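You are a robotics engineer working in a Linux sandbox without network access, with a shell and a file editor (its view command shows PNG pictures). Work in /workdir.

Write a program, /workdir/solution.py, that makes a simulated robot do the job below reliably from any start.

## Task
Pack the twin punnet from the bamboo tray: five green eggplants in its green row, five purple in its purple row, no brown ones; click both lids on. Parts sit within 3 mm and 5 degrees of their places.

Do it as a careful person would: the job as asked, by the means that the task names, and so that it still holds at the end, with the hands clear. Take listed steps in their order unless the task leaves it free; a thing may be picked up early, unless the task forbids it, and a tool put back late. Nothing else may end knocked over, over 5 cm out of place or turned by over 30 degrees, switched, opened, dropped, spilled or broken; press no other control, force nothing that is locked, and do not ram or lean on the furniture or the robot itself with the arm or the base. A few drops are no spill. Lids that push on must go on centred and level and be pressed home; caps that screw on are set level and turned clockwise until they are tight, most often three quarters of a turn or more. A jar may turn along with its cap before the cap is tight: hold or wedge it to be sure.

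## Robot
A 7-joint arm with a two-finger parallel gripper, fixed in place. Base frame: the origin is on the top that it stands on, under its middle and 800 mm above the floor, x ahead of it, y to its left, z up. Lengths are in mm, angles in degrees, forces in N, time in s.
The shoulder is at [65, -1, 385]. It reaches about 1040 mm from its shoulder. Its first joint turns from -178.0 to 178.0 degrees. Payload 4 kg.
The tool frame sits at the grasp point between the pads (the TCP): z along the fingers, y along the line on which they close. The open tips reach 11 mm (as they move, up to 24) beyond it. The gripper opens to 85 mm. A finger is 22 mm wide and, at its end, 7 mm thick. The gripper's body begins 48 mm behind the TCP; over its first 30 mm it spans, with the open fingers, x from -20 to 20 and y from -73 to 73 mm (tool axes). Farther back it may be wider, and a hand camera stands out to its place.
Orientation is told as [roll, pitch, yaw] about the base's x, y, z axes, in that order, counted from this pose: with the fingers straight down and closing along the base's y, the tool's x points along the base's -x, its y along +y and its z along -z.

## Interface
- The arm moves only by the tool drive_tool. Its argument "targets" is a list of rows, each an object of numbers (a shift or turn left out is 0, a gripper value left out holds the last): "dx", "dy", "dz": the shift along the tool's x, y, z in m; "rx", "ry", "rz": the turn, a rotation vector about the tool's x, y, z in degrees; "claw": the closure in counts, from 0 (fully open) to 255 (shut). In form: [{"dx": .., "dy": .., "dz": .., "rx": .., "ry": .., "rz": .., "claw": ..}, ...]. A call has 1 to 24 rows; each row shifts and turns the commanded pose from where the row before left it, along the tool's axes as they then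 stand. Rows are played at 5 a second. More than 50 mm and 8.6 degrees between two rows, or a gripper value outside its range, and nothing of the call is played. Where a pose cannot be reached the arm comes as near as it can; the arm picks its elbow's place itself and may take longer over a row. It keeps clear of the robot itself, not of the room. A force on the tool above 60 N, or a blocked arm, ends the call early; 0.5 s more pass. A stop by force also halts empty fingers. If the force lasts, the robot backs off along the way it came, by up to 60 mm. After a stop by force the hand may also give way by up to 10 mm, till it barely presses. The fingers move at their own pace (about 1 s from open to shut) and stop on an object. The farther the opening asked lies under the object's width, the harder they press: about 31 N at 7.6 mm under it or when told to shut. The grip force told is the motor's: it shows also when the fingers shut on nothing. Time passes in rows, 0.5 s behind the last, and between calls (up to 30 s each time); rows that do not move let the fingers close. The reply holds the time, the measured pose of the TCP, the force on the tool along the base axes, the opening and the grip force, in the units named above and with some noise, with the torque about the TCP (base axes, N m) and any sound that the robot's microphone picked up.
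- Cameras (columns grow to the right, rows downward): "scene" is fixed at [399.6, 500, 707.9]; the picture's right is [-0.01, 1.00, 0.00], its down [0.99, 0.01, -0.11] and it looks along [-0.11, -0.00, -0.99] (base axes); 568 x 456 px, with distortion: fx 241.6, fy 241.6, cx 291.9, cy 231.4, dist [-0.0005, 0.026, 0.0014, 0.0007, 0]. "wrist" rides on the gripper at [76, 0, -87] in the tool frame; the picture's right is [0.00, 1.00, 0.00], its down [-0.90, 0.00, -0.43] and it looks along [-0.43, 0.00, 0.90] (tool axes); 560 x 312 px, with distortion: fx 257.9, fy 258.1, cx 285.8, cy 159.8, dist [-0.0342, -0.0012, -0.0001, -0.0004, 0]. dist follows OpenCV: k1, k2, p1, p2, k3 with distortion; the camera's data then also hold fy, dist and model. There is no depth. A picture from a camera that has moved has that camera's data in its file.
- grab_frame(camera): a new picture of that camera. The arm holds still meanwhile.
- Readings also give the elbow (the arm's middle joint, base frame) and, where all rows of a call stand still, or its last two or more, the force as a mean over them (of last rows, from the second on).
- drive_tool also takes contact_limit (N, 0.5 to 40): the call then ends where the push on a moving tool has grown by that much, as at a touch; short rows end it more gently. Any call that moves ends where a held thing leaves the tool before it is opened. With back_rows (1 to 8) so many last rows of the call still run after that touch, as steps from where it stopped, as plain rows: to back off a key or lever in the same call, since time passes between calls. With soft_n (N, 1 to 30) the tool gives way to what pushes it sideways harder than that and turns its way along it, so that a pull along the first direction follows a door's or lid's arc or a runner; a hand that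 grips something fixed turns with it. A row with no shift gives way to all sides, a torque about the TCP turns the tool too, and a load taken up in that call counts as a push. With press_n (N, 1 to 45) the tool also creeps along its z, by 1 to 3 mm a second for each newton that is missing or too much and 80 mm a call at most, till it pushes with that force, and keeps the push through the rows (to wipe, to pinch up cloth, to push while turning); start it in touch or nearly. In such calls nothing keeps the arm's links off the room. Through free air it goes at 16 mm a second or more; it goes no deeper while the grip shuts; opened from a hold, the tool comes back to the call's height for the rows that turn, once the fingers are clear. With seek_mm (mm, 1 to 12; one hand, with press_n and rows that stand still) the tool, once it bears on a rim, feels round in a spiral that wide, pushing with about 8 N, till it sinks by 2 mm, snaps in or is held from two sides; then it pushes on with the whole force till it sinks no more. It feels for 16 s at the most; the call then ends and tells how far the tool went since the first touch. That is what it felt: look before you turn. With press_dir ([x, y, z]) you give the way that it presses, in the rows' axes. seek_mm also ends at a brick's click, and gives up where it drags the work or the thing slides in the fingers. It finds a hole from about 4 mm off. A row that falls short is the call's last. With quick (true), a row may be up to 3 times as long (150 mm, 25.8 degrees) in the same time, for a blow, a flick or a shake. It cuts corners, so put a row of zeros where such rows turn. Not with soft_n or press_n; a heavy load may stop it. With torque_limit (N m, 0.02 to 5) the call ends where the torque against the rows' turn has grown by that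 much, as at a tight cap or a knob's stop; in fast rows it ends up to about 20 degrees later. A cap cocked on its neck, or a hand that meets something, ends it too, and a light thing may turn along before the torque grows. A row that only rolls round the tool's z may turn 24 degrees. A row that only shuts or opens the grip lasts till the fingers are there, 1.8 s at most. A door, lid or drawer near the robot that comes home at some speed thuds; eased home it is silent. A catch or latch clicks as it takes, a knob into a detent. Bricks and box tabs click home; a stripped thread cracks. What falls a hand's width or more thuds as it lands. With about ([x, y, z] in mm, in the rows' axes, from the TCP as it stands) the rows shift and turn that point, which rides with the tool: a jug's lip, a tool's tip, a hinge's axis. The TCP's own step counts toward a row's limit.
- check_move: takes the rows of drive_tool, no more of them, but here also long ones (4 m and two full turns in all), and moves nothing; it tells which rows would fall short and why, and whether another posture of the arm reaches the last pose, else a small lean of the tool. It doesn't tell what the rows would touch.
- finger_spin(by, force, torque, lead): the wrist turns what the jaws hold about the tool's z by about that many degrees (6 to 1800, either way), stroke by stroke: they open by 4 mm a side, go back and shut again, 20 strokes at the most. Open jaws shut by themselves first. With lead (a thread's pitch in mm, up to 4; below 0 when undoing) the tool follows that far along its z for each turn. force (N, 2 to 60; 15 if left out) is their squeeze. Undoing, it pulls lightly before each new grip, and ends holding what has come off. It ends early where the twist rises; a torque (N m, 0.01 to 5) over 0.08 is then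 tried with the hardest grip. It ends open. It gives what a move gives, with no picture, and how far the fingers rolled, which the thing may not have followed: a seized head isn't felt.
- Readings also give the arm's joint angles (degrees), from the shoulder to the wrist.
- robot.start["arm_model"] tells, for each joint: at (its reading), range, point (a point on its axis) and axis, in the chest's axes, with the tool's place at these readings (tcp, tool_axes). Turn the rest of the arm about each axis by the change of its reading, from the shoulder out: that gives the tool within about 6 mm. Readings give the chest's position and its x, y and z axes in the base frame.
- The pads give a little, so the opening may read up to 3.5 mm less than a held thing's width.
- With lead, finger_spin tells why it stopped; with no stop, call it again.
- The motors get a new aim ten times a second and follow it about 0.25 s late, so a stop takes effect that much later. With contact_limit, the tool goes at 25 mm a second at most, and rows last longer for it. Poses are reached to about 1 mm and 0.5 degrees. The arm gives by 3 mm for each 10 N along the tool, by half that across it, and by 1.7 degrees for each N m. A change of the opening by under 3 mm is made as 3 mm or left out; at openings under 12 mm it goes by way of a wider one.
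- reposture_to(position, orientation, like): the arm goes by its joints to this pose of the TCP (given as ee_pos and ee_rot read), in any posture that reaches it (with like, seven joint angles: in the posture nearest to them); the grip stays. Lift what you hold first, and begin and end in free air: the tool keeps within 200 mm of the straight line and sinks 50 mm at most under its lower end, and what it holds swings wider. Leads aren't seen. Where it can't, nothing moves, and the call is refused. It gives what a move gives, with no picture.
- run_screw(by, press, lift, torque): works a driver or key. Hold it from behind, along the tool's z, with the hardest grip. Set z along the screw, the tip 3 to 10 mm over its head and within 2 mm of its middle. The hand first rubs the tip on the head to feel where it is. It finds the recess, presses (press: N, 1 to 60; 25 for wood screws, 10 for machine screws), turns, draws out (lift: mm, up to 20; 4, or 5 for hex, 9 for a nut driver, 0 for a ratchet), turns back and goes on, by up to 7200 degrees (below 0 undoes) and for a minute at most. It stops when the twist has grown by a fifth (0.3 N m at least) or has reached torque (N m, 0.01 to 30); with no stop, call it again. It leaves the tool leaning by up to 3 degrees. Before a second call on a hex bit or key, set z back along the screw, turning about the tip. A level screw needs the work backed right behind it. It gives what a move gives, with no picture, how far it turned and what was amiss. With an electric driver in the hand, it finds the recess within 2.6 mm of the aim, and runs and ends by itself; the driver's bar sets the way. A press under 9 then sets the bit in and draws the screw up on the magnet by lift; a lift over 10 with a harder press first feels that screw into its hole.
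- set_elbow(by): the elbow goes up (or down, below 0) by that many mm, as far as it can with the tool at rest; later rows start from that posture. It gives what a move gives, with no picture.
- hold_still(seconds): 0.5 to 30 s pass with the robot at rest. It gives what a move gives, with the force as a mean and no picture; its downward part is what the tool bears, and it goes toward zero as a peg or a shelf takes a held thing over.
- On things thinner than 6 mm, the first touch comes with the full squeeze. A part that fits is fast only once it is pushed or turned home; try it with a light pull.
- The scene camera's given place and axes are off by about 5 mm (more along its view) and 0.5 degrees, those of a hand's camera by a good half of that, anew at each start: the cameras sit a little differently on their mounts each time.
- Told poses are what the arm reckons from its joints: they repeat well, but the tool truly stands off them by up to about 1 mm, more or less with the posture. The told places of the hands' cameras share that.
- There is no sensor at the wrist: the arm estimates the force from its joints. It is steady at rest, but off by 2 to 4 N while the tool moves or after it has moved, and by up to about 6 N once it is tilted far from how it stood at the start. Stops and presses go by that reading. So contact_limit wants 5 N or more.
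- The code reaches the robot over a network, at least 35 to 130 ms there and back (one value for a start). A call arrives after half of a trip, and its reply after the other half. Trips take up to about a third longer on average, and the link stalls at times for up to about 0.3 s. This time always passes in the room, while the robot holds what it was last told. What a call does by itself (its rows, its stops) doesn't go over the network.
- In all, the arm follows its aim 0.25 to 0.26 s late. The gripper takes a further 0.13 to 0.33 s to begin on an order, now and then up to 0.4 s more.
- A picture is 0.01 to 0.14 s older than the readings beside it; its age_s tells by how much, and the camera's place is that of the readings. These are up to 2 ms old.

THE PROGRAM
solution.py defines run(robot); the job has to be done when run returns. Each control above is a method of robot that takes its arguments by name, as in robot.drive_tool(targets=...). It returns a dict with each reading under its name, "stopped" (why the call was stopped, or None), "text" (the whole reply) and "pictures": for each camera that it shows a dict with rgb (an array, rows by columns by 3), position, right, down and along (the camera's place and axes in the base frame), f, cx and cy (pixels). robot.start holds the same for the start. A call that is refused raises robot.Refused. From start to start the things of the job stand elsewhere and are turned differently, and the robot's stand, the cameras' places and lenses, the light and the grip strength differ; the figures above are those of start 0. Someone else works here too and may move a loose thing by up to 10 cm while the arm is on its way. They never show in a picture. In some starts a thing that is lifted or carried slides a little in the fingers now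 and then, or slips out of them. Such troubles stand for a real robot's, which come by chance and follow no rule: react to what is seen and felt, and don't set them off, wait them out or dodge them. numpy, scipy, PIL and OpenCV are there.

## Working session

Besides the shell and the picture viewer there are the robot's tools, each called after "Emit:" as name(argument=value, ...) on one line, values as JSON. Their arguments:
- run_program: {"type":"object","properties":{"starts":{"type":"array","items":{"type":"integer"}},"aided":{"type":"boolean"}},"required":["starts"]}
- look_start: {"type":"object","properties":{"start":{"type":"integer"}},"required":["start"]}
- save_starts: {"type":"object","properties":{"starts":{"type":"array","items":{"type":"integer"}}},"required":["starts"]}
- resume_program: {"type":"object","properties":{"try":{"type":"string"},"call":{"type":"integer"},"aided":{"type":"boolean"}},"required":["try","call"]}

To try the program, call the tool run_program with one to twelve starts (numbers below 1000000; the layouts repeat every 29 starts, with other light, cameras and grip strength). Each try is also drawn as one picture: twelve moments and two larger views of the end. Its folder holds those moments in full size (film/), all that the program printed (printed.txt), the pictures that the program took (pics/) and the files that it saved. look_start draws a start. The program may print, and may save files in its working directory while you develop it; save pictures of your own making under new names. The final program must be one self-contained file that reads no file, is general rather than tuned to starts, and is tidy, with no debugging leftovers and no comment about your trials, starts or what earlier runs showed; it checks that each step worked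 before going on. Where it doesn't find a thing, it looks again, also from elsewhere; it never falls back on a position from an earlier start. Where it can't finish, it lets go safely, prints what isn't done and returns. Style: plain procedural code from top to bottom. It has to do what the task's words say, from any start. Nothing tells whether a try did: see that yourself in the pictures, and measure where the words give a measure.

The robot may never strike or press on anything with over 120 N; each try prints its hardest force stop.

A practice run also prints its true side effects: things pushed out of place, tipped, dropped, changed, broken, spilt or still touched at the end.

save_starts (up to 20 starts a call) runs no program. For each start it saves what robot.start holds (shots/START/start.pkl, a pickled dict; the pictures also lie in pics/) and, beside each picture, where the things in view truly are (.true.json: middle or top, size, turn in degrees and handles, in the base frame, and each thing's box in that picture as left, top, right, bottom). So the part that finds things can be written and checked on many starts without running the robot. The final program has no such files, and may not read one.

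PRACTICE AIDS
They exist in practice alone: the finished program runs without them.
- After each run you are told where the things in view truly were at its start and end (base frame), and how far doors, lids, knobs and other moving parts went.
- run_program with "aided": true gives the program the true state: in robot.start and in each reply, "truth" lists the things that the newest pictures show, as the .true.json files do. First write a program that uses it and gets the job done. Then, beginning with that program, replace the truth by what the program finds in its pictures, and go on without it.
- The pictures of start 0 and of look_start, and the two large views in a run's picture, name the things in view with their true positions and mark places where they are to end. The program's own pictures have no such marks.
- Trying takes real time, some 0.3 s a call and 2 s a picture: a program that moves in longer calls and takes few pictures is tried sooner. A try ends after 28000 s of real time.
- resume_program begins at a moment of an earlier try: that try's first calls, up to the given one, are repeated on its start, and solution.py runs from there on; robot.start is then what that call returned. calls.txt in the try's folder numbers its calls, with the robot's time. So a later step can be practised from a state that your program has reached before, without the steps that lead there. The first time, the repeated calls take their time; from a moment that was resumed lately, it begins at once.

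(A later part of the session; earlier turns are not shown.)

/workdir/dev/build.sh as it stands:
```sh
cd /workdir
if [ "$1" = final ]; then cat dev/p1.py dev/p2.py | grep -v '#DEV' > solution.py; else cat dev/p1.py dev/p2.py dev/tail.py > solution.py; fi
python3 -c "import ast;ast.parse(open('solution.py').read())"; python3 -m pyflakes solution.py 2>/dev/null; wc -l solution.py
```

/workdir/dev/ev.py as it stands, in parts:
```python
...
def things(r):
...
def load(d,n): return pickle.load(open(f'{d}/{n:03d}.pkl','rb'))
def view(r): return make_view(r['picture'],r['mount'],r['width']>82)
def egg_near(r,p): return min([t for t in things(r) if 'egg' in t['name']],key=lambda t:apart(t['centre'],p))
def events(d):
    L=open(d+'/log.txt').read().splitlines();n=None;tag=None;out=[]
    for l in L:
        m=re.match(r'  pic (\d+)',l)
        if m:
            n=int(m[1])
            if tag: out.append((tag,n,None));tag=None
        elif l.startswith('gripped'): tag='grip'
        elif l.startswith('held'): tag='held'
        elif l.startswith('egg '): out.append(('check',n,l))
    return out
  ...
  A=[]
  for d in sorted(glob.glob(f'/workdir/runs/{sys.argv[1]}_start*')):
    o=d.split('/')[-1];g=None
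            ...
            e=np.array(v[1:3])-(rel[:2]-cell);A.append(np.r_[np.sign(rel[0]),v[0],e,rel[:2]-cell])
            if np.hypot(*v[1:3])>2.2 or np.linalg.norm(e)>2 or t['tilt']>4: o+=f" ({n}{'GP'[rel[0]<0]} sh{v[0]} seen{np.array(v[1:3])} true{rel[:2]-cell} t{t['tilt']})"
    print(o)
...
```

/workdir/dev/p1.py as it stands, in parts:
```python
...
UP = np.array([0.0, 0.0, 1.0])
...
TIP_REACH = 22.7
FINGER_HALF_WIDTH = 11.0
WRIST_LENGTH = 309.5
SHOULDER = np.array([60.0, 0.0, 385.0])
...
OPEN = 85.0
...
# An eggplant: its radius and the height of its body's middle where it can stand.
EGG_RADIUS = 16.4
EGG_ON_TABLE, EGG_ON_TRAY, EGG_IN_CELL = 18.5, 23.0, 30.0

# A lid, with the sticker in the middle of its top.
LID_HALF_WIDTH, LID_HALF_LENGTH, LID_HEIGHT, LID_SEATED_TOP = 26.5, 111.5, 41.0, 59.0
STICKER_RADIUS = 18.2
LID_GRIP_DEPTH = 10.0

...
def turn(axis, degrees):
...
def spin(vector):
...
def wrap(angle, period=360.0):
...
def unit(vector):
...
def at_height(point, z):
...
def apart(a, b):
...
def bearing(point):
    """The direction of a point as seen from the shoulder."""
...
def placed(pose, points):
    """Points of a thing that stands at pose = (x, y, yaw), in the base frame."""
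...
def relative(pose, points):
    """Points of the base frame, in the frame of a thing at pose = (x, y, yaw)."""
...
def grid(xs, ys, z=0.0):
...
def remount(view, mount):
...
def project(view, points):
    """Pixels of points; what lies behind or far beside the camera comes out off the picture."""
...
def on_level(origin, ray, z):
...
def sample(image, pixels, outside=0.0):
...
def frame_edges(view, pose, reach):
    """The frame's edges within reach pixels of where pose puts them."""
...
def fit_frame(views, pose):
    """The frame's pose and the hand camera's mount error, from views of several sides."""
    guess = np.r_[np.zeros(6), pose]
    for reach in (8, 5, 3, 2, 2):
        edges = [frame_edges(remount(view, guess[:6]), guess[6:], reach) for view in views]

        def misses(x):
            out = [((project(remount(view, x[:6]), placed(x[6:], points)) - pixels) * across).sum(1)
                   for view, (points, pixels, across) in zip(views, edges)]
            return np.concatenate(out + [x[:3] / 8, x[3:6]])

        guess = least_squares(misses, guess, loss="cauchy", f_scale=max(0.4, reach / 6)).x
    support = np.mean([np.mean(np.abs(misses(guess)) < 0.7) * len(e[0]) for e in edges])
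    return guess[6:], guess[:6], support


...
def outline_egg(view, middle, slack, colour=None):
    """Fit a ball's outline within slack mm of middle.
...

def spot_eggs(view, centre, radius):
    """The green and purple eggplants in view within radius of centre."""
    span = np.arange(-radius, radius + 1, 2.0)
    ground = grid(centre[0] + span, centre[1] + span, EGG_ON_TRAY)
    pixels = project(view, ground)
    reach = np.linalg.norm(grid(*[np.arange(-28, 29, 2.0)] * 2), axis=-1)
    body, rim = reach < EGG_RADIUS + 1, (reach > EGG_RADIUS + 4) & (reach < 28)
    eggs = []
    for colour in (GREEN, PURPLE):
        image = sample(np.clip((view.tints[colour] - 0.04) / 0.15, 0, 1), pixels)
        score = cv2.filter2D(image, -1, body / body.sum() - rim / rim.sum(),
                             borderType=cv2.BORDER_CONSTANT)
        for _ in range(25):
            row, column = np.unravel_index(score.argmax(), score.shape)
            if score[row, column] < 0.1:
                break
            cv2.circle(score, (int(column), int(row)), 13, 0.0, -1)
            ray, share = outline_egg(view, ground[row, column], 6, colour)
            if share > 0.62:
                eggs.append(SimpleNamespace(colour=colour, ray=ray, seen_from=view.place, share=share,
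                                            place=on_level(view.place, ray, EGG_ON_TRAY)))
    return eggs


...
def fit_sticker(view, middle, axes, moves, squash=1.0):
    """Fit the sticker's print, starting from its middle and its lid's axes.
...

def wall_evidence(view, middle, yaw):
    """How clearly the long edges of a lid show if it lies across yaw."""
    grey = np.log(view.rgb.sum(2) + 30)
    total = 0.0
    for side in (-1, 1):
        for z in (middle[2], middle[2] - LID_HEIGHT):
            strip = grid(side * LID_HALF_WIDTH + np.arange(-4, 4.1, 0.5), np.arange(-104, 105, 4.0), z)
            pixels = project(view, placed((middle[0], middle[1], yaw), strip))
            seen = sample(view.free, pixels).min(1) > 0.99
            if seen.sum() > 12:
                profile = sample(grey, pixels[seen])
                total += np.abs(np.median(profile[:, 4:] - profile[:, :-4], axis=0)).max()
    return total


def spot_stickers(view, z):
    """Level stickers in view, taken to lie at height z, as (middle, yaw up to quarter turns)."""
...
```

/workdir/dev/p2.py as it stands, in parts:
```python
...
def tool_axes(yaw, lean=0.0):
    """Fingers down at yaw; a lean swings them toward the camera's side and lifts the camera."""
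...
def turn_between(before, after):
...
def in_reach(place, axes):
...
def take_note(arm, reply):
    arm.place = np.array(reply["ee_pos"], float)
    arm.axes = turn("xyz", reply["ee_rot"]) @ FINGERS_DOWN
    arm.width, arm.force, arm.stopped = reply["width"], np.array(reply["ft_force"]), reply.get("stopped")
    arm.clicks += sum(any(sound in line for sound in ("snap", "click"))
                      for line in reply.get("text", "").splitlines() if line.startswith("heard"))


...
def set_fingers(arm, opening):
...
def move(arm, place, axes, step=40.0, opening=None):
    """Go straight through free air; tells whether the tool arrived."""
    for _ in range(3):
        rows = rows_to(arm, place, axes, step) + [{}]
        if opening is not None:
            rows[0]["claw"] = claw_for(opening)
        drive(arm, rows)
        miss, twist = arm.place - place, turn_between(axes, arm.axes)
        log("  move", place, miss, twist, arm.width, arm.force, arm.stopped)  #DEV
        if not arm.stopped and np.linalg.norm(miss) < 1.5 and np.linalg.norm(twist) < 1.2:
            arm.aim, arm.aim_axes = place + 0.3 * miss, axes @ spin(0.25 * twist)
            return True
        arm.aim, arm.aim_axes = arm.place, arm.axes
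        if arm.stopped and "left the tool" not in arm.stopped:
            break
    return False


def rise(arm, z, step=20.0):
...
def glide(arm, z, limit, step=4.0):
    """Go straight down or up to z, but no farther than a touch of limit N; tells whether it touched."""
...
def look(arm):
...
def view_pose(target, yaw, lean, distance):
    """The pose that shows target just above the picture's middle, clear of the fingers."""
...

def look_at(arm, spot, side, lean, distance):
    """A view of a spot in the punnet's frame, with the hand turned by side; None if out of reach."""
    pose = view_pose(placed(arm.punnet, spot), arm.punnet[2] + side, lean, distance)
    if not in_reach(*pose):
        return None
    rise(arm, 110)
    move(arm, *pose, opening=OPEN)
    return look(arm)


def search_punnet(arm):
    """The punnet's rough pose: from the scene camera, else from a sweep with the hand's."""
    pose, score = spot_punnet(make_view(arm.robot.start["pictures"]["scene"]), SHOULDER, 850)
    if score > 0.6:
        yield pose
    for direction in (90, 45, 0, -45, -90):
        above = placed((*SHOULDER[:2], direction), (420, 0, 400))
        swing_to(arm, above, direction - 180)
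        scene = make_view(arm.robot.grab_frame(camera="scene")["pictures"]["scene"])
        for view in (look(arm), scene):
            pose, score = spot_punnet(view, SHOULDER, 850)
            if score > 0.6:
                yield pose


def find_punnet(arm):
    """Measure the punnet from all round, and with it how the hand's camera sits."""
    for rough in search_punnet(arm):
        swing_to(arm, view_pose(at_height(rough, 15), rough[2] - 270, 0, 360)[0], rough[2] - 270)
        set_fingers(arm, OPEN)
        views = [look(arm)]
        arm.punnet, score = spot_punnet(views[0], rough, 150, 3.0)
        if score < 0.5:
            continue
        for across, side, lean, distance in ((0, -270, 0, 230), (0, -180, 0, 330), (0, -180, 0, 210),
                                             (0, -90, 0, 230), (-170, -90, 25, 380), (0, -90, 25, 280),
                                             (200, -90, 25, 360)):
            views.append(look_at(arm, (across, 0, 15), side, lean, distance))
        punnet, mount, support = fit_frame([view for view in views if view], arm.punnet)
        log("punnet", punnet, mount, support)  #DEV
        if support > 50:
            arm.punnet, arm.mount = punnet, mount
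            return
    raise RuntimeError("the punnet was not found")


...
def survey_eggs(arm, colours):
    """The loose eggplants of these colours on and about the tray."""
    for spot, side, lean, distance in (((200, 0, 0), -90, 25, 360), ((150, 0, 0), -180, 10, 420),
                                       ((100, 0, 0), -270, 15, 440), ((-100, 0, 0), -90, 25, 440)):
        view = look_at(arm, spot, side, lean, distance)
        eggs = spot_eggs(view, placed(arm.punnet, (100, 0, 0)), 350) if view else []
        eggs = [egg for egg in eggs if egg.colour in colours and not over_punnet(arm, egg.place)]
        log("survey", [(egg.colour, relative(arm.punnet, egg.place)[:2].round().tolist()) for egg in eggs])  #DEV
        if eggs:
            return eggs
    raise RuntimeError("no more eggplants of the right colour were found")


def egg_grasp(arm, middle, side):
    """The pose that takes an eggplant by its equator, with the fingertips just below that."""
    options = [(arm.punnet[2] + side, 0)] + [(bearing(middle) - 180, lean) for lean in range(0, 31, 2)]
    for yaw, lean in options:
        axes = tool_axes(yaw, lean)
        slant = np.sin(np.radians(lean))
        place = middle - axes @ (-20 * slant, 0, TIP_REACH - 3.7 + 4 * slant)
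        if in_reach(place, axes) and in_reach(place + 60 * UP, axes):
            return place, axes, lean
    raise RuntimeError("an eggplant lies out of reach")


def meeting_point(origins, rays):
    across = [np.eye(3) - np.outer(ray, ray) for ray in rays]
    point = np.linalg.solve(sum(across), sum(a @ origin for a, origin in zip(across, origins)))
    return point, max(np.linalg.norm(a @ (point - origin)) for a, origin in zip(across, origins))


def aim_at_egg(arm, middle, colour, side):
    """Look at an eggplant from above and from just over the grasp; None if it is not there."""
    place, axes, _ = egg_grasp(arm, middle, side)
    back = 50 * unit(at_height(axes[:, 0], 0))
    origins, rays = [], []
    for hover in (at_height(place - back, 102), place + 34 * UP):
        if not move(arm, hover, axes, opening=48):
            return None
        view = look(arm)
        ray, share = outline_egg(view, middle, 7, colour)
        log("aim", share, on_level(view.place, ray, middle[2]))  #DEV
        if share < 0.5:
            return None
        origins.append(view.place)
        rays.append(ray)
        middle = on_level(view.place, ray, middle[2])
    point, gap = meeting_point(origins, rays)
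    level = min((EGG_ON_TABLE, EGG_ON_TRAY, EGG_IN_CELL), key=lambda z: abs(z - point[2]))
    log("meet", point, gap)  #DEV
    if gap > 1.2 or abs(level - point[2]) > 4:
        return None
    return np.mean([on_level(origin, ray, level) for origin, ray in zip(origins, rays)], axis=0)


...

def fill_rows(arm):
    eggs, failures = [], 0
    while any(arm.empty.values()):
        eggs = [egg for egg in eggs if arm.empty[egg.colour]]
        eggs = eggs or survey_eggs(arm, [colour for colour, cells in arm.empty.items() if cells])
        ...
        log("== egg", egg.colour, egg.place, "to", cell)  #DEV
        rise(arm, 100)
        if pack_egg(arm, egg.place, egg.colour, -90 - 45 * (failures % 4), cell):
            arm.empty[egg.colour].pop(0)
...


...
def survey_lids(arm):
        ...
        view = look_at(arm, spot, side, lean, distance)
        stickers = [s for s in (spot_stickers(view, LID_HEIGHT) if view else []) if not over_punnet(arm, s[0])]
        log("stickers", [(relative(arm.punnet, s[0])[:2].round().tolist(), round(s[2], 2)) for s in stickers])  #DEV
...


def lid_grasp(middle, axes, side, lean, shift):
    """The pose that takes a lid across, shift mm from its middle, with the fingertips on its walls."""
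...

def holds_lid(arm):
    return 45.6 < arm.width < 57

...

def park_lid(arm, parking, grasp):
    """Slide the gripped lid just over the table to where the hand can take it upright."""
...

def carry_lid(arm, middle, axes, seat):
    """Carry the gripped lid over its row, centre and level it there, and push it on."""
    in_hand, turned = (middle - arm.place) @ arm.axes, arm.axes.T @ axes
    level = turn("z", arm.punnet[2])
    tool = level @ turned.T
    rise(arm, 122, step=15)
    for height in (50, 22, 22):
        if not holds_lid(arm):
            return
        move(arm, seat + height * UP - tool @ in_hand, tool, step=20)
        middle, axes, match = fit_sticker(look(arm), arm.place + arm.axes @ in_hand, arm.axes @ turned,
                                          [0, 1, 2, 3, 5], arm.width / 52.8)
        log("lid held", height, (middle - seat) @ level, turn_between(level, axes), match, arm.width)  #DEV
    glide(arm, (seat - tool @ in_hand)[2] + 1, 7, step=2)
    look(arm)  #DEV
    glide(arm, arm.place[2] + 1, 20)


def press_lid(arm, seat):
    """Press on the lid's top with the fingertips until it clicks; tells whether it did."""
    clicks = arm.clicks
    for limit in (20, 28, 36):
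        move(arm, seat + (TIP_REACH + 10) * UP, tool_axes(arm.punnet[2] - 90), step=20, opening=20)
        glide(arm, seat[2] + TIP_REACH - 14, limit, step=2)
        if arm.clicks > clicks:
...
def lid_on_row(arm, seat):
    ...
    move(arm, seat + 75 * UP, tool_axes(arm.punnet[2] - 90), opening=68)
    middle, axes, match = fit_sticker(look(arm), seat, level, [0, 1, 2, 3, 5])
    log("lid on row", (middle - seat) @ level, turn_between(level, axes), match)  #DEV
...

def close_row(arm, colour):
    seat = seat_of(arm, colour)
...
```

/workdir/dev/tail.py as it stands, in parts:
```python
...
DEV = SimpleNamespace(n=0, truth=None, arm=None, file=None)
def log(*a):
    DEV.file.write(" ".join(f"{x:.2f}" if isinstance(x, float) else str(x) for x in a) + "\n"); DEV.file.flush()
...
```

```bash
cd /workdir; sed -i "s/'GP'\[rel\[0\]<0\]/'GP'[int(rel[0]<0)]/" dev/ev.py; python3 dev/ev.py 012
```

```text
012_start13
012_start17 (13P sh0.81 seen[-2.1 -0.8] true[-1.4 -0.8] t3)
012_start2 [slide 42 [0.1 0.4 0.6] tilt 7] (43P sh0.72 seen[-0.3  2.3] true[0.3 2.1] t12) [slide 45 [-0.6  0.  -0.3] tilt 13] (46P sh0.69 seen[-1.3  0.1] true[-0.7  0.1] t12) [slide 60 [ 1.1 -0.3 -3.8] tilt 4] (61G sh0.96 seen[2.5 4. ] true[3.2 4.1] t12) [slide 63 [ 0.1 -0.5 -0.6] tilt 12] (64G sh1.0 seen[0.  0.7] true[0.2 0.1] t12)
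012_start25 (28G sh0.89 seen[ 2.6 -0.2] true[ 1.1 -0. ] t3) (36G sh0.86 seen[3.9 4.2] true[3.8 5.6] t26) [slide 38 [ 0.4  0.1 -0.5] tilt 25] (39G sh0.97 seen[ 0.9 -0.5] true[1.7 0.6] t23) (44G sh0.94 seen[ 3.9 -0.1] true[ 3.7 -0.2] t12) [slide 46 [ 0.   0.4 -0.8] tilt 12] (47G sh0.99 seen[1.  0.1] true[ 0.9 -0.2] t12)
012_start26
012_start3 (17G sh0.68 seen[0.5 1.5] true[0.9 1.2] t12) (47G sh0.92 seen[ 2.7 -2.1] true[ 3.1 -2.5] t12) [slide 49 [-0.4  1.1 -0.5] tilt 12] (50G sh0.9 seen[ 0.9 -0.1] true[ 1.  -0.4] t12)
012_start7 (23G sh0.76 seen[0.8 2.3] true[0.9 2.4] t12) [slide 25 [-0.4 -0.4 -0.5] tilt 12] (26G sh0.86 seen[-0.2 -0.8] true[-0.5 -0.4] t12) [slide 35 [ 0.  -0.1  3.7] tilt 1]
012_start8
1 [ 0.93  0.05 -0.12  0.62  0.17] [0.07 0.58 0.51 1.3  1.39] 0.68
-1 [ 0.69 -0.21 -0.34  0.23  0.26] [0.09 0.58 0.53 0.89 0.71] 0.49
```

```bash
cd /workdir; cat > dev/ev2.py <<'E'
from ev import *
for d in sorted(glob.glob(f'/workdir/runs/{sys.argv[1]}_start*')):
    L=open(d+'/log.txt').read().splitlines()
    for tag,n,l in events(d):
        r=load(d,n);p,R=r['ee']
        if tag=='grip': t=egg_near(r,p);g=(t['centre']-p)@R;tg=t['tilt'];wg=r['width']
        if tag=='held':
            t=egg_near(r,p);h=(t['centre']-p)@R;th=t['tilt'];lean=np.degrees(np.arccos(-R[2,2]));wh=r['width'];yh=t['yaw']-r['punnet'][2];hz=p[2]
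            i=[k for k,x in enumerate(L) if x.startswith(f'  pic {n} ')][0];s=L[i+1][7:75]
            rel=relative(r['punnet'],t['centre']);off=rel[:2]-[np.sign(rel[0])*31,np.round(rel[1]/42.5)*42.5]
        if tag=='check':
            t=egg_near(r,p+60*R[:,0]);rel=relative(r['punnet'],t['centre']);o2=rel[:2]-[np.sign(rel[0])*31,np.round(rel[1]/42.5)*42.5]
            if (t['tilt']>4 and tg<8) or lean>2 and len(sys.argv)>2: print(d[-7:],n,'lean',round(lean),'g',g,'h',h,'tilt',tg,th,t['tilt'],'w',wg,wh,'yaw',round(wrap(yh)),'off',off,o2,re.sub(r' +',' ',s))
E
python3 dev/ev2.py 012 1
```

```text
_start2 43 lean 0 g [ 0.3 -0.2 17.2] h [ 0.4  0.2 17.8] tilt 3 7 12 w 34.0 33.2 yaw -4 off [0.3 0.1] [0.3 2.1] 48.20 [471.6 -33.9 49.7] 33.20 [-2.3 -1.1 3.1] 0 
_start2 61 lean 0 g [-0.3 -0.7 18.2] h [ 0.8 -1.  14.4] tilt 3 4 12 w 32.4 32.4 yaw -38 off [-0.8  1.1] [3.2 4.1] 48.20 [534.6 52.2 49. ] 32.40 [-2. -0.4 2.6] 0 
start25 36 lean 0 g [ 1.6 -0.2 13.3] h [ 1.9 -0.  13. ] tilt 3 3 26 w 32.8 32.8 yaw 150 off [-1.1  2. ] [3.8 5.6] 47.80 [400.8 354.5 48.9] 32.80 [ 1.1 -1.3 4.1] 0 
start25 44 lean 0 g [ 1.7 -0.1 13.5] h [ 2.3 -0.3 12.9] tilt 3 3 12 w 32.0 32.0 yaw -97 off [-0.5  2.7] [ 3.7 -0.2] 48.00 [371. 384.9 48.8] 32.00 [ 0.5 -0.4 3. ] 0 
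start25 62 lean 4 g [-2.   0.5 18.4] h [-2.2 -0.6 18.6] tilt 3 3 3 w 32.0 32.0 yaw 49 off [0.1 0.5] [0.1 0.5] 48.50 [341.3 416.6 49.5] 32.00 [ 2.1 -2.2 4.5] 0 
start25 67 lean 4 g [-2.1 -0.1 17.9] h [-1.7 -0.8 18.2] tilt 3 3 3 w 33.6 33.6 yaw -58 off [-0.8 -0.3] [-0.1 -1. ] 48.00 [297.4 371. 49.1] 33.60 [ 0.1 -2.2 4.5] 0 
start26 58 lean 6 g [-3.4  0.2 18.7] h [-3.2  0.5 18.5] tilt 4 4 3 w 32.9 32.9 yaw 38 off [ 1.9 -0.2] [1.2 0.5] 48.90 [305.8 451.9 49.8] 32.90 [ 1.5 -0.2 2.9] 0 
_start3 17 lean 0 g [-1.   0.1 18. ] h [-0.4 -0.5 16.7] tilt 3 5 12 w 32.4 32.4 yaw 1 off [-0.5 -0.2] [0.9 1.2] 48.00 [466. 358.9 48.9] 32.40 [-1. -1. 0.9] 0 
_start3 47 lean 2 g [-0.9  0.3 18.5] h [-0.8 -0.7 18. ] tilt 3 4 12 w 31.6 31.6 yaw -104 off [-0.4 -0.4] [ 3.1 -2.5] 48.50 [406.5 420.2 50. ] 31.60 [-0.1 -2.7 2.6] 0 
_start3 55 lean 8 g [-2.4  0.6 18. ] h [-3.7  0.5 17.5] tilt 3 3 3 w 31.2 31.2 yaw 57 off [-0.4 -0.5] [-1.1 -1.2] 48.20 [375.8 450.2 49.8] 31.20 [ 0.1 -0.6 3.7] 0 
_start3 60 lean 12 g [-3.4  0.4 19.2] h [-3.4 -0.7 19.1] tilt 3 3 3 w 34.0 34.0 yaw -48 off [-0.6  1. ] [ 0.8 -0.4] 49.50 [332.8 405.4 50.7] 34.00 [-1.7 -2.1 2.4] 0 
_start7 23 lean 0 g [-0.6  0.  17.4] h [-0.9  0.1 17. ] tilt 2 3 12 w 33.3 33.3 yaw -5 off [-0.5 -0.4] [0.9 2.4] 47.40 [359.9 253.6 48.4] 33.30 [-1.4 -2.4 4.8] 0 
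_start8 52 lean 6 g [-2.2 -0.  17.9] h [-2.4  0.2 17.8] tilt 4 4 3 w 33.3 33.3 yaw -63 off [ 0.6 -0. ] [ 0.6 -0. ] 48.00 [522.8 102.7 49.8] 33.30 [-2. -1. 3.4] 0 
_start8 57 lean 8 g [-2.6  0.3 18.1] h [-2.8  0.5 18. ] tilt 3 3 3 w 32.5 31.9 yaw 43 off [0.6 0. ] [ 1.6 -2. ] 48.30 [584.3 101.7 49.8] 31.90 [-1.8 -1.4 3.2] 0 
```

```bash
cd /workdir; ls start0/pics pics; cat start0/pics/000_scene.json | head -c 600; echo; grep -h '^meet' runs/012_start{2,3,7,8,17,25,26}/log.txt | sed 's/[][]/ /g' | awk '{printf "%s/%s ", $4,$5}'; python3 -c "
import cv2
im=cv2.imread('start0/pics/000_scene.png');print(im.shape)
cv2.imwrite('dev/a.png',cv2.resize(im[140:360,100:460] if im.shape[0]<500 else im,None,fx=3,fy=3,interpolation=cv2.INTER_CUBIC))"
```

```text
pics:

start0/pics:
000_scene.json
000_scene.png
000_wrist.json
000_wrist.png
{"position": [399.6, 500.0, 707.9], "right": [-0.0144, 0.9999, 0.0], "down": [0.9939, 0.0144, -0.1095], "along": [-0.1095, -0.0016, -0.994], "f": 241.6, "cx": 291.9, "cy": 231.4, "fy": 241.6, "dist": [-0.0005, 0.026, 0.0014, 0.0007, 0], "model": "radial", "age_s": 0.058}
23.3/0.05 23.4/0.24 23.1/0.08 22.6/0.04 23.8/0.03 23.8/0.08 23.5/0.04 23.6/0.16 23.3/0.13 23.3/0.18 23.1/0.08 22.2/0.08 22.7/0.07 23.5/0.15 22.8/0.05 21.6/0.12 24.6/0.17 22.3/0.07 23.1/0.24 23.4/0.00 22.5/0.01 22.5/0.03 23.4/0.06 23.4/0.16 21.9/0.10 22.8/0.05 23.2/0.06 23.9/0.02 23./0.15 21.1/0.13 23./0.23 23.3/0.40 23.5/0.17 22.5/0.06 21.9/0.00 23.5/0.04 23.8/0.23 23.1/0.00 22.9/0.08 21.2/0.03 23.8/0.16 22.8/0.01 24.1/0.05 22.3/0.09 22.3/0.24 21.9/0.15 23.1/0.07 23.6/0.04 21.5/0.22 22.4/0.00 22.1/0.26 21.7/0.19 23.7/0.09 21.2/0.07 20.1/0.10 20.4/0.35 22.2/0.01 21.4/0.28 22./0.06 22.4/0.10 22.7/0.20 25.6/0.13 23./0.16 20.9/0.14 22.6/0.07 22./0.31 22.2/0.18 22.8/0.01 23.3/0.04 23.8/0.15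 (456, 568, 3)
```

View /workdir/dev/a.png

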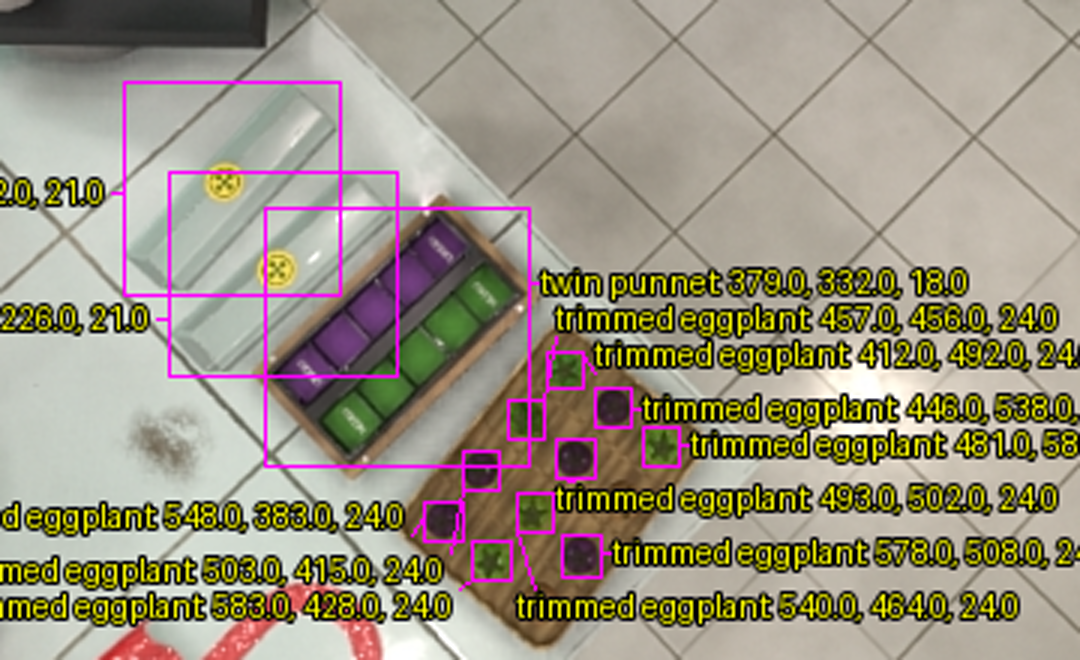

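```bash
cd /workdir; cat > dev/ev3.py <<'E'
from ev import *
import random
S=[]
for d in sorted(glob.glob(f'/workdir/runs/{sys.argv[1]}_start*')):
    for tag,n,l in events(d):
        if tag=='check':
            r=load(d,n);p,R=r['ee'];t=egg_near(r,p+60*R[:,0]);S.append((d,n,t,relative(r['punnet'],t['centre'])[0]>0))
random.seed(1)
sel=[s for s in S if s[2]['tilt']>5 and s[3]][:8]+random.sample([s for s in S if s[2]['tilt']<5 and s[3]],6)+[s for s in S if s[2]['tilt']>5 and not s[3]][:3]
sel+=random.sample([s for s in S if s[2]['tilt']<5 and not s[3]],28-len(sel))
ims=[]
for d,n,t,g in sel:
    r=load(d,n);v=view(r);c=np.array(t['centre'])-[0,0,1];ray,sh=outline_egg(v,c,4);c=on_level(v.place,ray,30)
    G=placed((c[0],c[1],r['punnet'][2]),grid(np.arange(-22,22,0.22),np.arange(22,-22,-0.22),30))
    px=project(v,G).astype(np.float32);im=cv2.remap(v.rgb,px[...,0],px[...,1],cv2.INTER_CUBIC)
    im=np.clip(255*(np.clip(im,0,255)/np.percentile(im[50:150,50:150],98))**0.8*0.85,0,255).astype(np.uint8)[...,::-1].copy()
    q=project(v,c+17*UP);k=np.unravel_index(np.argmin(np.linalg.norm(px-q,axis=-1)),px.shape[:2])
    cv2.circle(im,(int(k[1]),int(k[0])),2,(0,0,255),-1);cv2.putText(im,f"{d.split('start')[1]}/{n} t{t['tilt']}",(2,14),0,0.5,(0,255,255),1);ims.append(im)
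cv2.imwrite('/workdir/dev/a.png',np.vstack([np.hstack(ims[i:i+7]) for i in range(0,28,7)]))
E
python3 dev/ev3.py 012
```

```text
(no output)
```

View /workdir/dev/a.png

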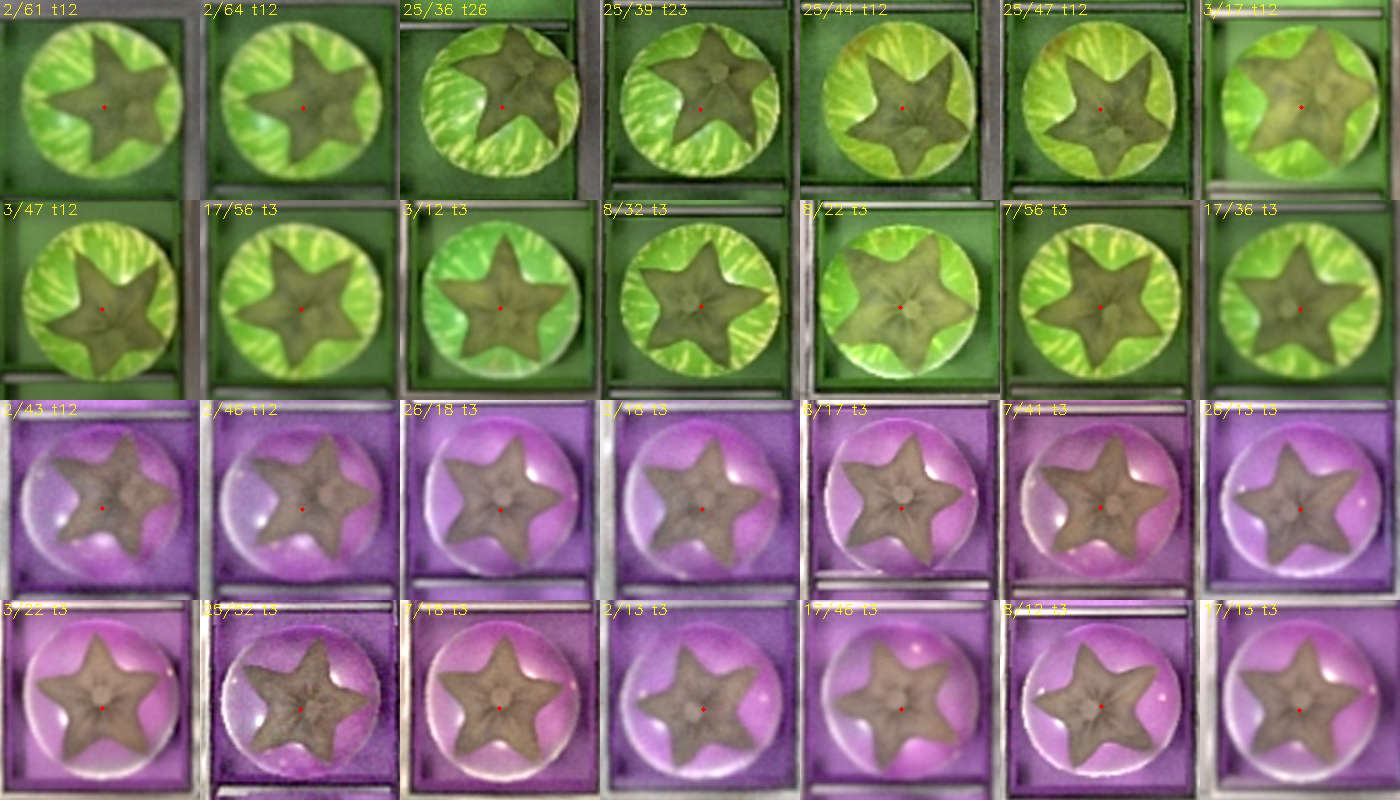

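```bash
cd /workdir; python3 - <<'E'
s=open('dev/p1.py').read()
s=s.replace('''def spot_eggs(view''','''def egg_axis(view, middle, colour):
    """The way an eggplant's stalk points, from the five-pointed calyx; and how well that matches."""
    sight = unit(view.place - middle)
    flat = grid(*[np.arange(-70, 71, 3.0)] * 2).reshape(-1, 3)
    facing = Rotation.align_vectors([sight], [UP])[0].as_matrix()
    skin = (spin(flat[np.linalg.norm(flat, axis=1) < 68]) @ UP) @ facing.T
    seen = sample(view.tints[colour], project(view, middle + EGG_RADIUS * skin))
    seen = np.clip(seen, *np.percentile(seen, (20, 65)))
    seen = unit(seen.mean() - seen)

    def misses(x):
        local = skin @ facing @ spin([x[0], x[1], 0])
        round_about = np.abs(wrap(np.degrees(np.arctan2(local[:, 1], local[:, 0])) - x[2], 72)) / 36
        edge = x[3] / (0.5 + 0.5 * round_about)
        star = np.tanh((edge - np.degrees(np.arccos(np.clip(local[:, 2], -1, 1)))) / 5)
        return np.r_[unit(star - star.mean() + 1e-9) - seen, (x[3] - 31) / 100]

    x, y, z = unit(np.maximum(seen, 0) @ skin) @ facing
    starts = [np.r_[np.degrees(np.arctan2([-y, x], z)), twist, 31] for twist in (0, 18, 36, 54)]
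    fit = min((least_squares(misses, start, max_nfev=25) for start in starts), key=lambda fit: fit.cost)
    return facing @ spin([*fit.x[:2], 0]) @ UP, 1 - fit.cost


def lies_on_bamboo(view, middle):
    angles = np.radians(np.arange(0, 360, 10))
    ring = at_height(middle, 5) + 24 * np.stack([np.cos(angles), np.sin(angles), 0 * angles], 1)
    return np.median(sample(view.shades[0] - view.shades[2], project(view, ring))) > 0.4


def spot_eggs(view''')
s=s.replace('''    for reach in (8, 5, 3, 2, 2):''','''    for reach in (8, 8, 5, 3, 2, 2):''')
s=s.replace('''            return np.concatenate(out + [x[:3] / 8, x[3:6]])

        guess = least_squares(misses, guess, loss="cauchy", f_scale=max(0.4, reach / 6)).x
''','''            return np.concatenate(out)

        def costs(x):
            scaled = misses(x) / max(0.4, reach / 6)
            return np.r_[np.sign(scaled) * np.sqrt(np.log1p(scaled ** 2)), x[:3] / 3, x[3:6] / 0.25]

        guess = least_squares(costs, guess).x
''')
open('dev/p1.py','w').write(s)
E
cat > dev/ev4.py <<'E'
from ev import *
import time
for d in sorted(glob.glob(f'/workdir/runs/{sys.argv[1]}_start*')):
    Rs=[load(d,n) for n in range(9)];Rs=[r for r in Rs if not np.any(r['mount'])]
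    t=[t for t in things(Rs[1]) if t['name']=='twin punnet'][0]
    t0=time.time();p,m,sup=fit_frame([view(r) for r in Rs],Rs[1]['punnet'])
    print(d[-7:],len(Rs),Rs[1]['punnet'],p,m,round(sup),t['centre'][:2],round(time.time()-t0,1))
A=[];B=[]
for d in sorted(glob.glob(f'/workdir/runs/{sys.argv[1]}_start*')):
    for tag,n,l in events(d):
        if tag=='check':
            r=load(d,n);p,R=r['ee'];t=egg_near(r,p+60*R[:,0]);col=1 if relative(r['punnet'],t['centre'])[0]>0 else -1
            v=view(r);ray,sh=outline_egg(v,np.array(t['centre'])+[1,1,-1],7);c=on_level(v.place,ray,30)
            a,ma=egg_axis(v,c,col);e=np.degrees(a@turn('z',r['punnet'][2]))[:2]
            A.append([col,t['tilt'],np.degrees(np.arccos(a[2])),ma,*e])
        if tag=='grip':
            r=load(d,n-2);p,R=r['ee'];t=egg_near(r,p+50*R[:,0]);v=view(r);c=np.array(t['centre'])
            ang=np.radians(np.arange(0,360,10));ring=at_height(c,5)+24*np.stack([np.cos(ang),np.sin(ang),0*ang],1)
            if c[2]<26 and r['ee'][0][2]>95: B.append(np.median(sample(v.shades[0]-v.shades[2],project(v,ring))))
A=np.array(A);np.set_printoptions(precision=2)
print(A[A[:,1]>5])
for c in(1,-1): 
    a=A[(A[:,1]<5)&(A[:,0]==c)];print(c,a.mean(0),a.std(0),a.max(0),a.min(0))
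print('bamboo',min(B),max(B))
E
python3 dev/ev4.py 012
```

```text
start13 7 [416.3 366.1  45.1] [413.7 366.   45.2] [ 1.6  2.6 -0.1 -0.1  0.1 -0. ] 117 [414.0, 368.0] 0.6
start17 8 [345.7 294.6  45.1] [343.4 296.7  44.9] [-0.2  1.4 -6.4 -0.   0.   0.1] 124 [344.0, 297.0] 0.5
_start2 8 [497.9 -30.1   0.3] [502.7 -33.1  -0.1] [-4.9  0.5 -1.7  0.3  0.   0.2] 124 [503.0, -33.0] 0.5
start25 8 [378.7 331.5  45.3] [379.3 332.5  44.9] [ 0.5 -0.2  0.3 -0.2 -0.3  0.2] 128 [379.0, 332.0] 0.5
start26 8 [342.9 368.4  44.9] [343.8 367.8  45.1] [-0.3  0.3 -5.3 -0.3 -0.   0.1] 117 [344.0, 368.0] 0.5
_start3 7 [414.9 367.8  44.9] [414.2 367.6  45.1] [-1.8  1.5  0.6  0.1  0.4 -0. ] 116 [414.0, 368.0] 0.4
_start7 8 [308.6 261.5  45.1] [308.1 261.8  44.9] [ 1.   0.6  6.5  0.1 -0.1  0.1] 114 [308.0, 262.0] 0.5
_start8 7 [551.4  16.2  -0.1] [552.3  17.   -0. ] [-1.4  2.8  4.   0.3  0.1 -0. ] 124 [553.0, 17.0] 0.5
[[-1.   12.   12.74  0.92  9.69  8.11]
 [-1.   12.   12.38  0.92  9.4   7.91]
 [ 1.   12.   14.22  0.81 13.92  2.08]
 [ 1.   12.   13.61  0.82 13.35  1.89]
 [ 1.   26.   27.46  0.88 16.1  20.94]
 [ 1.   23.   25.09  0.9  14.28 19.65]
 [ 1.   12.   12.48  0.78 10.34 -6.81]
 [ 1.   12.   13.34  0.8  11.01 -7.32]
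 [ 1.   12.   12.78  0.95  9.09  8.84]
 [ 1.   12.   12.98  0.79  8.69 -9.5 ]
 [ 1.   12.   12.18  0.79  7.89 -9.16]
 [ 1.   12.   12.57  0.96 10.35  6.95]
 [ 1.   12.   12.83  0.96  8.98  9.01]]
1 [1.   3.   3.56 0.88 2.36 0.22] [0.   0.   0.79 0.05 1.91 1.99] [1.   3.   5.6  0.95 4.85 2.8 ] [ 1.    3.    2.23  0.78 -1.89 -3.18]
-1 [-1.    3.    3.68  0.94 -0.3   2.03] [0.   0.   1.4  0.01 2.23 2.51] [-1.    3.    7.78  0.95  4.03  7.55] [-1.    3.    1.78  0.9  -2.95 -2.1 ]
bamboo 0.47268867 0.68652856
```

```bash
cd /workdir; cat > dev/ev5.py <<'E'
from ev import *
np.set_printoptions(precision=2)
for s in (13,3):
    d=f'/workdir/runs/012_start{s}'
    Rs=[load(d,n) for n in range(9)];Rs=[r for r in Rs if not np.any(r['mount'])]
    V=[view(r) for r in Rs];p,m,sup=fit_frame(V,Rs[1]['punnet'])
    for v in V:
        pts,pix,ac=frame_edges(remount(v,m),p,2);e=((project(v,placed(p,pts))-pix)*ac).sum(1)
        o=[]
        for ax,vals in ((0,(-70.2,-60.6,60.6,70.2)),(1,(-123.8,-114.8,114.8,123.8))):
            for x in vals:
                k=np.abs(pts[:,ax]-x)<0.01;o.append(f"{np.median(e[k]):5.2f}" if k.sum()>4 else '    -')
        print(s,' '.join(o))
    if s==13:
        for n in (8,9,11,12):
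            r=load(d,n);r['mount']=m;v=view(r);ray,sh=outline_egg(v,np.array([488,483,23.]),7,1);print(on_level(v.place,ray,23))
o=[]
for d in sorted(glob.glob('/workdir/runs/01[12]_start*')):
    r=load(d,0);v=view(r);P=load(d,2)['punnet'];g=placed(P,grid(np.arange(-200,100,10.),[140,150,160]))
    for n in (2,5):
        v=view(load(d,n));o.append(np.median(sample(v.shades[0]-v.shades[2],project(v,g))))
print(np.array(o))
E
python3 dev/ev5.py
```

```text
13 -0.40 -0.23  0.05 -0.21  0.38  0.51     - -0.11
13  0.19     -     - -0.48     -     -     - -0.47
13  0.33     - -0.12     - -0.32     -     -  0.25
13 -0.14     -  0.06 -0.52 -0.39     -     -  0.22
13  0.76     -     - -0.87 -0.07     -     -     -
13     -  0.02     -  0.68     -     -     - -0.61
13 -0.04 -0.24  0.33  0.20  0.41     -     -  0.22
[487.82 482.14  23.  ]
[488.16 482.4   23.  ]
[487.7  482.02  23.  ]
[488.11 482.2   23.  ]
3 -0.34 -0.35  0.13 -0.46 -0.62  0.25     -  0.11
3  0.21     -     - -0.52     -     -     -  0.12
3 -0.01     -  0.04     -  0.11     -     - -0.12
3 -0.09     -  0.00 -0.24  0.03     -     - -0.00
3  0.05     -     - -0.12  0.10     -     -     -
3     -  0.01     -  0.41     -     -     -  0.00
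3  0.05 -0.63 -0.14 -0.63 -0.05     -     -  0.04
[ 0.01  0.01 -0.05 -0.05  0.03  0.03 -0.03 -0.03  0.02  0.02 -0.05 -0.04  0.07  0.07  0.11  0.11  0.02  0.02]
```

```bash
cd /workdir; python3 - <<'E'
s=open('dev/p1.py').read()
s=s.replace("project(view, ring))) > 0.4","project(view, ring))) > 0.3")
s=s.replace("FINGER_HALF_WIDTH = 11.0\n","FINGERTIPS = np.array([(x, y, TIP_REACH) for x in (-11, 11) for y in (-23.5, 23.5)])\n")
s=s.replace("EGG_RADIUS = 16.4\n","EGG_RADIUS = 16.4\nEGG_IN_HAND = 21.0\n")
s=s.replace('''def wall_evidence''','''def sticker_near(view, middle, axes, moves, squash=1.0):
    """Find a sticker within some cm of middle; gives its middle and its lid's axes, or None."""
    around = middle + grid(np.arange(-30, 31.0), np.arange(-45, 46.0)).reshape(-1, 3) @ axes.T
    yellow = sample(view.tints["yellow"], project(view, around)) > 0.55
    if yellow.sum() < 150:
        return None
    fits = [fit_sticker(view, start, axes, moves, squash) for start in (middle, around[yellow].mean(0))]
    middle, axes, match = max(fits, key=lambda fit: fit[2])
    return (middle, axes) if match > 0.7 else None


def wall_evidence''')
open('dev/p1.py','w').write(s)

s=open('dev/p2.py').read()
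def sub(a,b,new):
    global s
    i=s.index(a);j=s.index(b,i);s=s[:i]+new+s[j:]
s=s.replace('''    arm.clicks += sum''','''    arm.grip = reply["grip_force"]  #DEV
    arm.clicks += sum''')
sub('def look_at','def search_punnet','''def look_at(arm, spot, side, lean, distance):
    """A view of a spot in the punnet's frame, or as near to it as the hand gets when turned by side."""
    for share in (1.0, 0.8, 0.6, 0.4):
        pose = view_pose(placed(arm.punnet, share * np.array(spot)), arm.punnet[2] + side, lean, distance)
        if in_reach(*pose):
            rise(arm, 110)
            move(arm, *pose, opening=OPEN)
            break
    return look(arm)


''')
s=s.replace("fit_frame([view for view in views if view], arm.punnet)","fit_frame(views, arm.punnet)")
s=s.replace(", 350) if view else []",", 350)").replace("(spot_stickers(view, LID_HEIGHT) if view else [])","spot_stickers(view, LID_HEIGHT)")
sub('def egg_grasp','def meeting_point','''def egg_hold(middle, axes):
    """Where the tool holds an eggplant by its equator, with the fingertips just below that."""
    place = middle - axes @ (np.clip(-28 * axes[2, 0], -6, 6), 0, EGG_IN_HAND)
    lowest = (place + FINGERTIPS @ axes.T)[:, 2].min()
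    return place + max(0.0, middle[2] - 3.3 - lowest) * UP


def egg_approach(arm, middle, side):
    """The hand's yaw and lean for an eggplant: upright, or leaning out as little as will reach."""
    for yaw, lean in [(arm.punnet[2] + side, 0)] + [(bearing(middle) - 180, lean) for lean in range(0, 31, 2)]:
        axes = tool_axes(yaw, lean)
        if all(in_reach(egg_hold(middle, axes) + height * UP, axes) for height in (0, 60)):
            return yaw, lean
    raise RuntimeError("an eggplant lies out of reach")


''')
sub('def aim_at_egg','def fill_rows','''def aim_at_egg(arm, middle, colour, axes):
    """Look at an eggplant from above and from just over the grasp; its middle, or None if it is gone."""
    place = egg_hold(middle, axes)
    origins, rays = [], []
    for hover in (at_height(place - 50 * unit(at_height(axes[:, 0], 0)), 102), place + 32 * UP):
        if not move(arm, hover, axes, opening=48):
            return None
        view = look(arm)
        ray, share = outline_egg(view, middle, 7, colour)
        log("aim", share, on_level(view.place, ray, middle[2]))  #DEV
        if share < 0.5:
            return None
        if not rays:
            level = EGG_ON_TRAY if lies_on_bamboo(view, middle) else EGG_ON_TABLE
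        origins.append(view.place)
        rays.append(ray)
        middle = on_level(view.place, ray, level)
    point, gap = meeting_point(origins, rays)
    log("meet", point, gap, level)  #DEV
    if gap > 1.2 or abs(level - point[2]) > 6:
        return None
    return np.mean([on_level(origin, ray, level) for origin, ray in zip(origins, rays)], axis=0)


def holds_egg(arm):
    return 29.8 < arm.width < 38


def shift_egg(arm, middle, taking, cell, giving):
    """Take an eggplant with the hand's axes at taking and set it into the cell with them at giving.

    Tells whether it stayed in the hand all the way.
    """
    place = egg_hold(middle, taking)
    move(arm, place + 30 * UP, taking, opening=48)
    carried = not glide(arm, place[2], 9, step=5)
    if carried:
        set_fingers(arm, 28)
        log("gripped", middle, arm.place, arm.width, arm.grip)  #DEV
        look(arm)  #DEV
        goal = cell - giving @ ((middle - arm.place) @ arm.axes)
        way = [(place + 10 * UP, taking), (goal + 10 * UP, giving)]
        if apart(middle, cell) > 8:
            way[:1] = [(at_height(place, 100), taking), (at_height(goal, 100), giving)]
        carried = all(holds_egg(arm) and move(arm, *pose, step=25) for pose in way)
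        if holds_egg(arm):
            log("held")  #DEV
            look(arm)  #DEV
            glide(arm, goal[2] - 3, 6, step=3)
            glide(arm, arm.place[2], 20)
        carried = carried and holds_egg(arm)
        set_fingers(arm, 38)
        set_fingers(arm, 46)
    rise(arm, 85, step=10)
    return carried


def egg_in_cell(arm, cell, colour):
    """Look straight down into a cell; gives its eggplant's middle and stalk, or None."""
    axes = tool_axes(arm.punnet[2] - 90)
    rise(arm, 100)
    move(arm, at_height(cell - 60 * axes[:, 0], 102), axes, opening=48)
    view = look(arm)
    ray, share = outline_egg(view, cell, 7)
    middle = on_level(view.place, ray, EGG_IN_CELL)
    stalk, match = egg_axis(view, middle, colour)
    log("egg", share, relative((*cell[:2], arm.punnet[2]), middle)[:2], np.degrees(np.arccos(stalk[2])), match)  #DEV
    return (middle, stalk) if share > 0.4 and match > 0.6 else None


def seat_egg(arm, cell, colour):
    """Check that an eggplant stands in this cell, and set it straight if it is off centre or tipped."""
    upright = tool_axes(arm.punnet[2] - 90)
    for rounds_left in range(5, -1, -1):
        egg = egg_in_cell(arm, cell, colour)
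        if egg is None:
            return False
        middle, stalk = egg
        tilt = np.degrees(np.arccos(stalk[2]))
        if (apart(middle, cell) < 2.3 and tilt < 8.5) or not rounds_left:
            return True
        righting = unit(np.cross(stalk, UP)) * (min(tilt, 15) if tilt > 7 else 0)
        shift_egg(arm, middle, spin(-righting / 2) @ upright, cell, spin(righting / 2) @ upright)


def pack_egg(arm, egg, side, cell):
    """One go at bringing an eggplant to a cell; tells whether it stands there."""
    yaw, lean = egg_approach(arm, egg.place, side)
    middle = aim_at_egg(arm, egg.place, egg.colour, tool_axes(yaw, lean))
    return (middle is not None
            and shift_egg(arm, middle, tool_axes(yaw, lean), cell, tool_axes(arm.punnet[2] - 90, lean))
            and seat_egg(arm, cell, egg.colour))


''')
s=s.replace("pack_egg(arm, egg.place, egg.colour, -90","pack_egg(arm, egg, -90")
sub('def holds_lid','def park_lid','''def in_picture(view, point):
    return bool(np.all(np.abs(project(view, point) - view.lens[:2, 2]) < view.lens[:2, 2] - 35))


def take_lid(arm, middle, axes, grasp):
    """Look at the lid from just over the grasp and grip it; gives its pose, or None if that failed."""
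    place, tool = lid_grasp(middle, axes, *grasp)
    if not (move(arm, at_height(place, max(arm.place[2], 160)), tool, opening=68)
            and move(arm, place + 45 * UP, tool, step=25)):
        return None
    view = look(arm)
    lid = sticker_near(view, middle, axes, [0, 1, 5]) if in_picture(view, middle) else (middle, axes)
    if lid is None:
        return None
    log("lid seen", lid[0] - middle, turn_between(axes, lid[1]))  #DEV
    place, tool = lid_grasp(*lid, *grasp)
    if not move(arm, place + 25 * UP, tool, step=15) or glide(arm, place[2], 9, step=5):
        return None
    set_fingers(arm, LID_GRIP)
    log("lid gripped", arm.place, arm.width, arm.grip)  #DEV
    view = look(arm)
    if in_picture(view, middle) and sticker_near(view, *lid, [0, 1, 5], arm.width / LID_WIDTH) is None:
        return None
    return lid


''')
sub('def carry_lid','def press_lid','''def carry_lid(arm, middle, axes, seat):
    """Carry the gripped lid over its row, centre and level it there, and lower it onto the collar."""
    in_hand, turned = (middle - arm.place) @ arm.axes, arm.axes.T @ axes
    level = turn("z", arm.punnet[2])
    rise(arm, 122, step=15)
    for height in (50, 22):
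        for _ in range(3):
            tool = level @ turned.T
            move(arm, seat + height * UP - tool @ in_hand, tool, step=20)
            expected = arm.place + arm.axes @ in_hand, arm.axes @ turned
            lid = sticker_near(look(arm), *expected, [0, 1, 2, 3, 5], arm.width / LID_WIDTH)
            if lid is None or np.linalg.norm(lid[0] - expected[0]) > 20:
                log("!! lid lost")  #DEV
                return
            log("lid held", height, (lid[0] - seat) @ level, turn_between(level, lid[1]), arm.width, arm.grip)  #DEV
            if np.linalg.norm(lid[0] - expected[0]) < 2 and np.abs(turn_between(expected[1], lid[1])).max() < 1.5:
                break
            in_hand, turned = (lid[0] - arm.place) @ arm.axes, arm.axes.T @ lid[1]
    glide(arm, (seat - tool @ in_hand)[2] + 1, 7, step=2)
    look(arm)  #DEV
    glide(arm, arm.place[2] + 1, 20)


''')
sub('    middle, axes, match = fit_sticker(look(arm), seat, level','def close_row','''    lid = sticker_near(look(arm), seat, level, [0, 1, 2, 3, 5])
    log("lid on row", lid and ((lid[0] - seat) @ level, turn_between(level, lid[1])))  #DEV
    return lid


''')
open('dev/p2.py','w').write(s)
s=open('dev/p1.py').read()
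s=s.replace("LID_HALF_WIDTH, LID_HALF_LENGTH, LID_HEIGHT, LID_SEATED_TOP = 26.5, 111.5, 41.0, 59.0","LID_WIDTH, LID_HEIGHT, LID_SEATED_TOP = 52.8, 41.0, 59.0").replace("side * LID_HALF_WIDTH","side * LID_WIDTH / 2").replace("LID_GRIP_DEPTH = 10.0","LID_GRIP, LID_GRIP_DEPTH = 48.0, 10.0")
open('dev/p1.py','w').write(s)
E
sed -i 's/^def log(\*a):/def log(*a):\n    a = [(" ".join(map(str, x)) if isinstance(x, tuple) and len(x) == 2 and isinstance(x[0], np.ndarray) else x) for x in a]/' dev/tail.py
cat > dev/sum.py <<'E'
import sys,re,glob,os,pickle
sys.path.insert(0,'/workdir/dev')
from ev import *
for d in sorted(glob.glob(f'/workdir/runs/{sys.argv[1]}_start*'),key=lambda d:int(d.split('start')[-1])):
    L=open(d+'/log.txt').read()
    P=open(d+'/printed.txt').read().strip()
    r=pickle.load(open(sorted(glob.glob(d+'/*.pkl'))[-1],'rb'));o=''
    if r['truth']:
        T=things(r);pu=[t for t in T if t['name']=='twin punnet']
        if pu:
            Q=(*pu[0]['centre'][:2],round(r['punnet'][2]/45)*45);E=[]
            for t in T:
                rel=relative(Q,t['centre'])
                if 'trimmed' in t['name'] and abs(rel[0])<60: E.append((np.hypot(abs(rel[0])-31,wrap(rel[1],42.5)),t['tilt']))
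                if 'lid' in t['name']: o+=f" L{np.hypot(abs(rel[0])-31,rel[1]):.0f}/{rel[2]:.0f}/{t['tilt']}"
            o+=f" E{len(E)} {max([e[0] for e in E]+[0]):.1f} t{max([e[1] for e in E]+[0])}"
    print(d.split('start')[-1],'eggs',L.count('== egg'),'grips',len(re.findall('^gripped',L,re.M)),'!!',L.count('!! '),'lids',' '.join(x.replace(' ','').replace('(-90,0,0)','U') for x in re.findall(r'== lid.*(\(.*\))',L)),'held',L.count('lid held'),re.findall('## heard: (.*)',L),'left',L.count('left the tool'),o,P[:100].replace('\n','|'))
E
sh dev/build.sh
```

```text
979 solution.py
```

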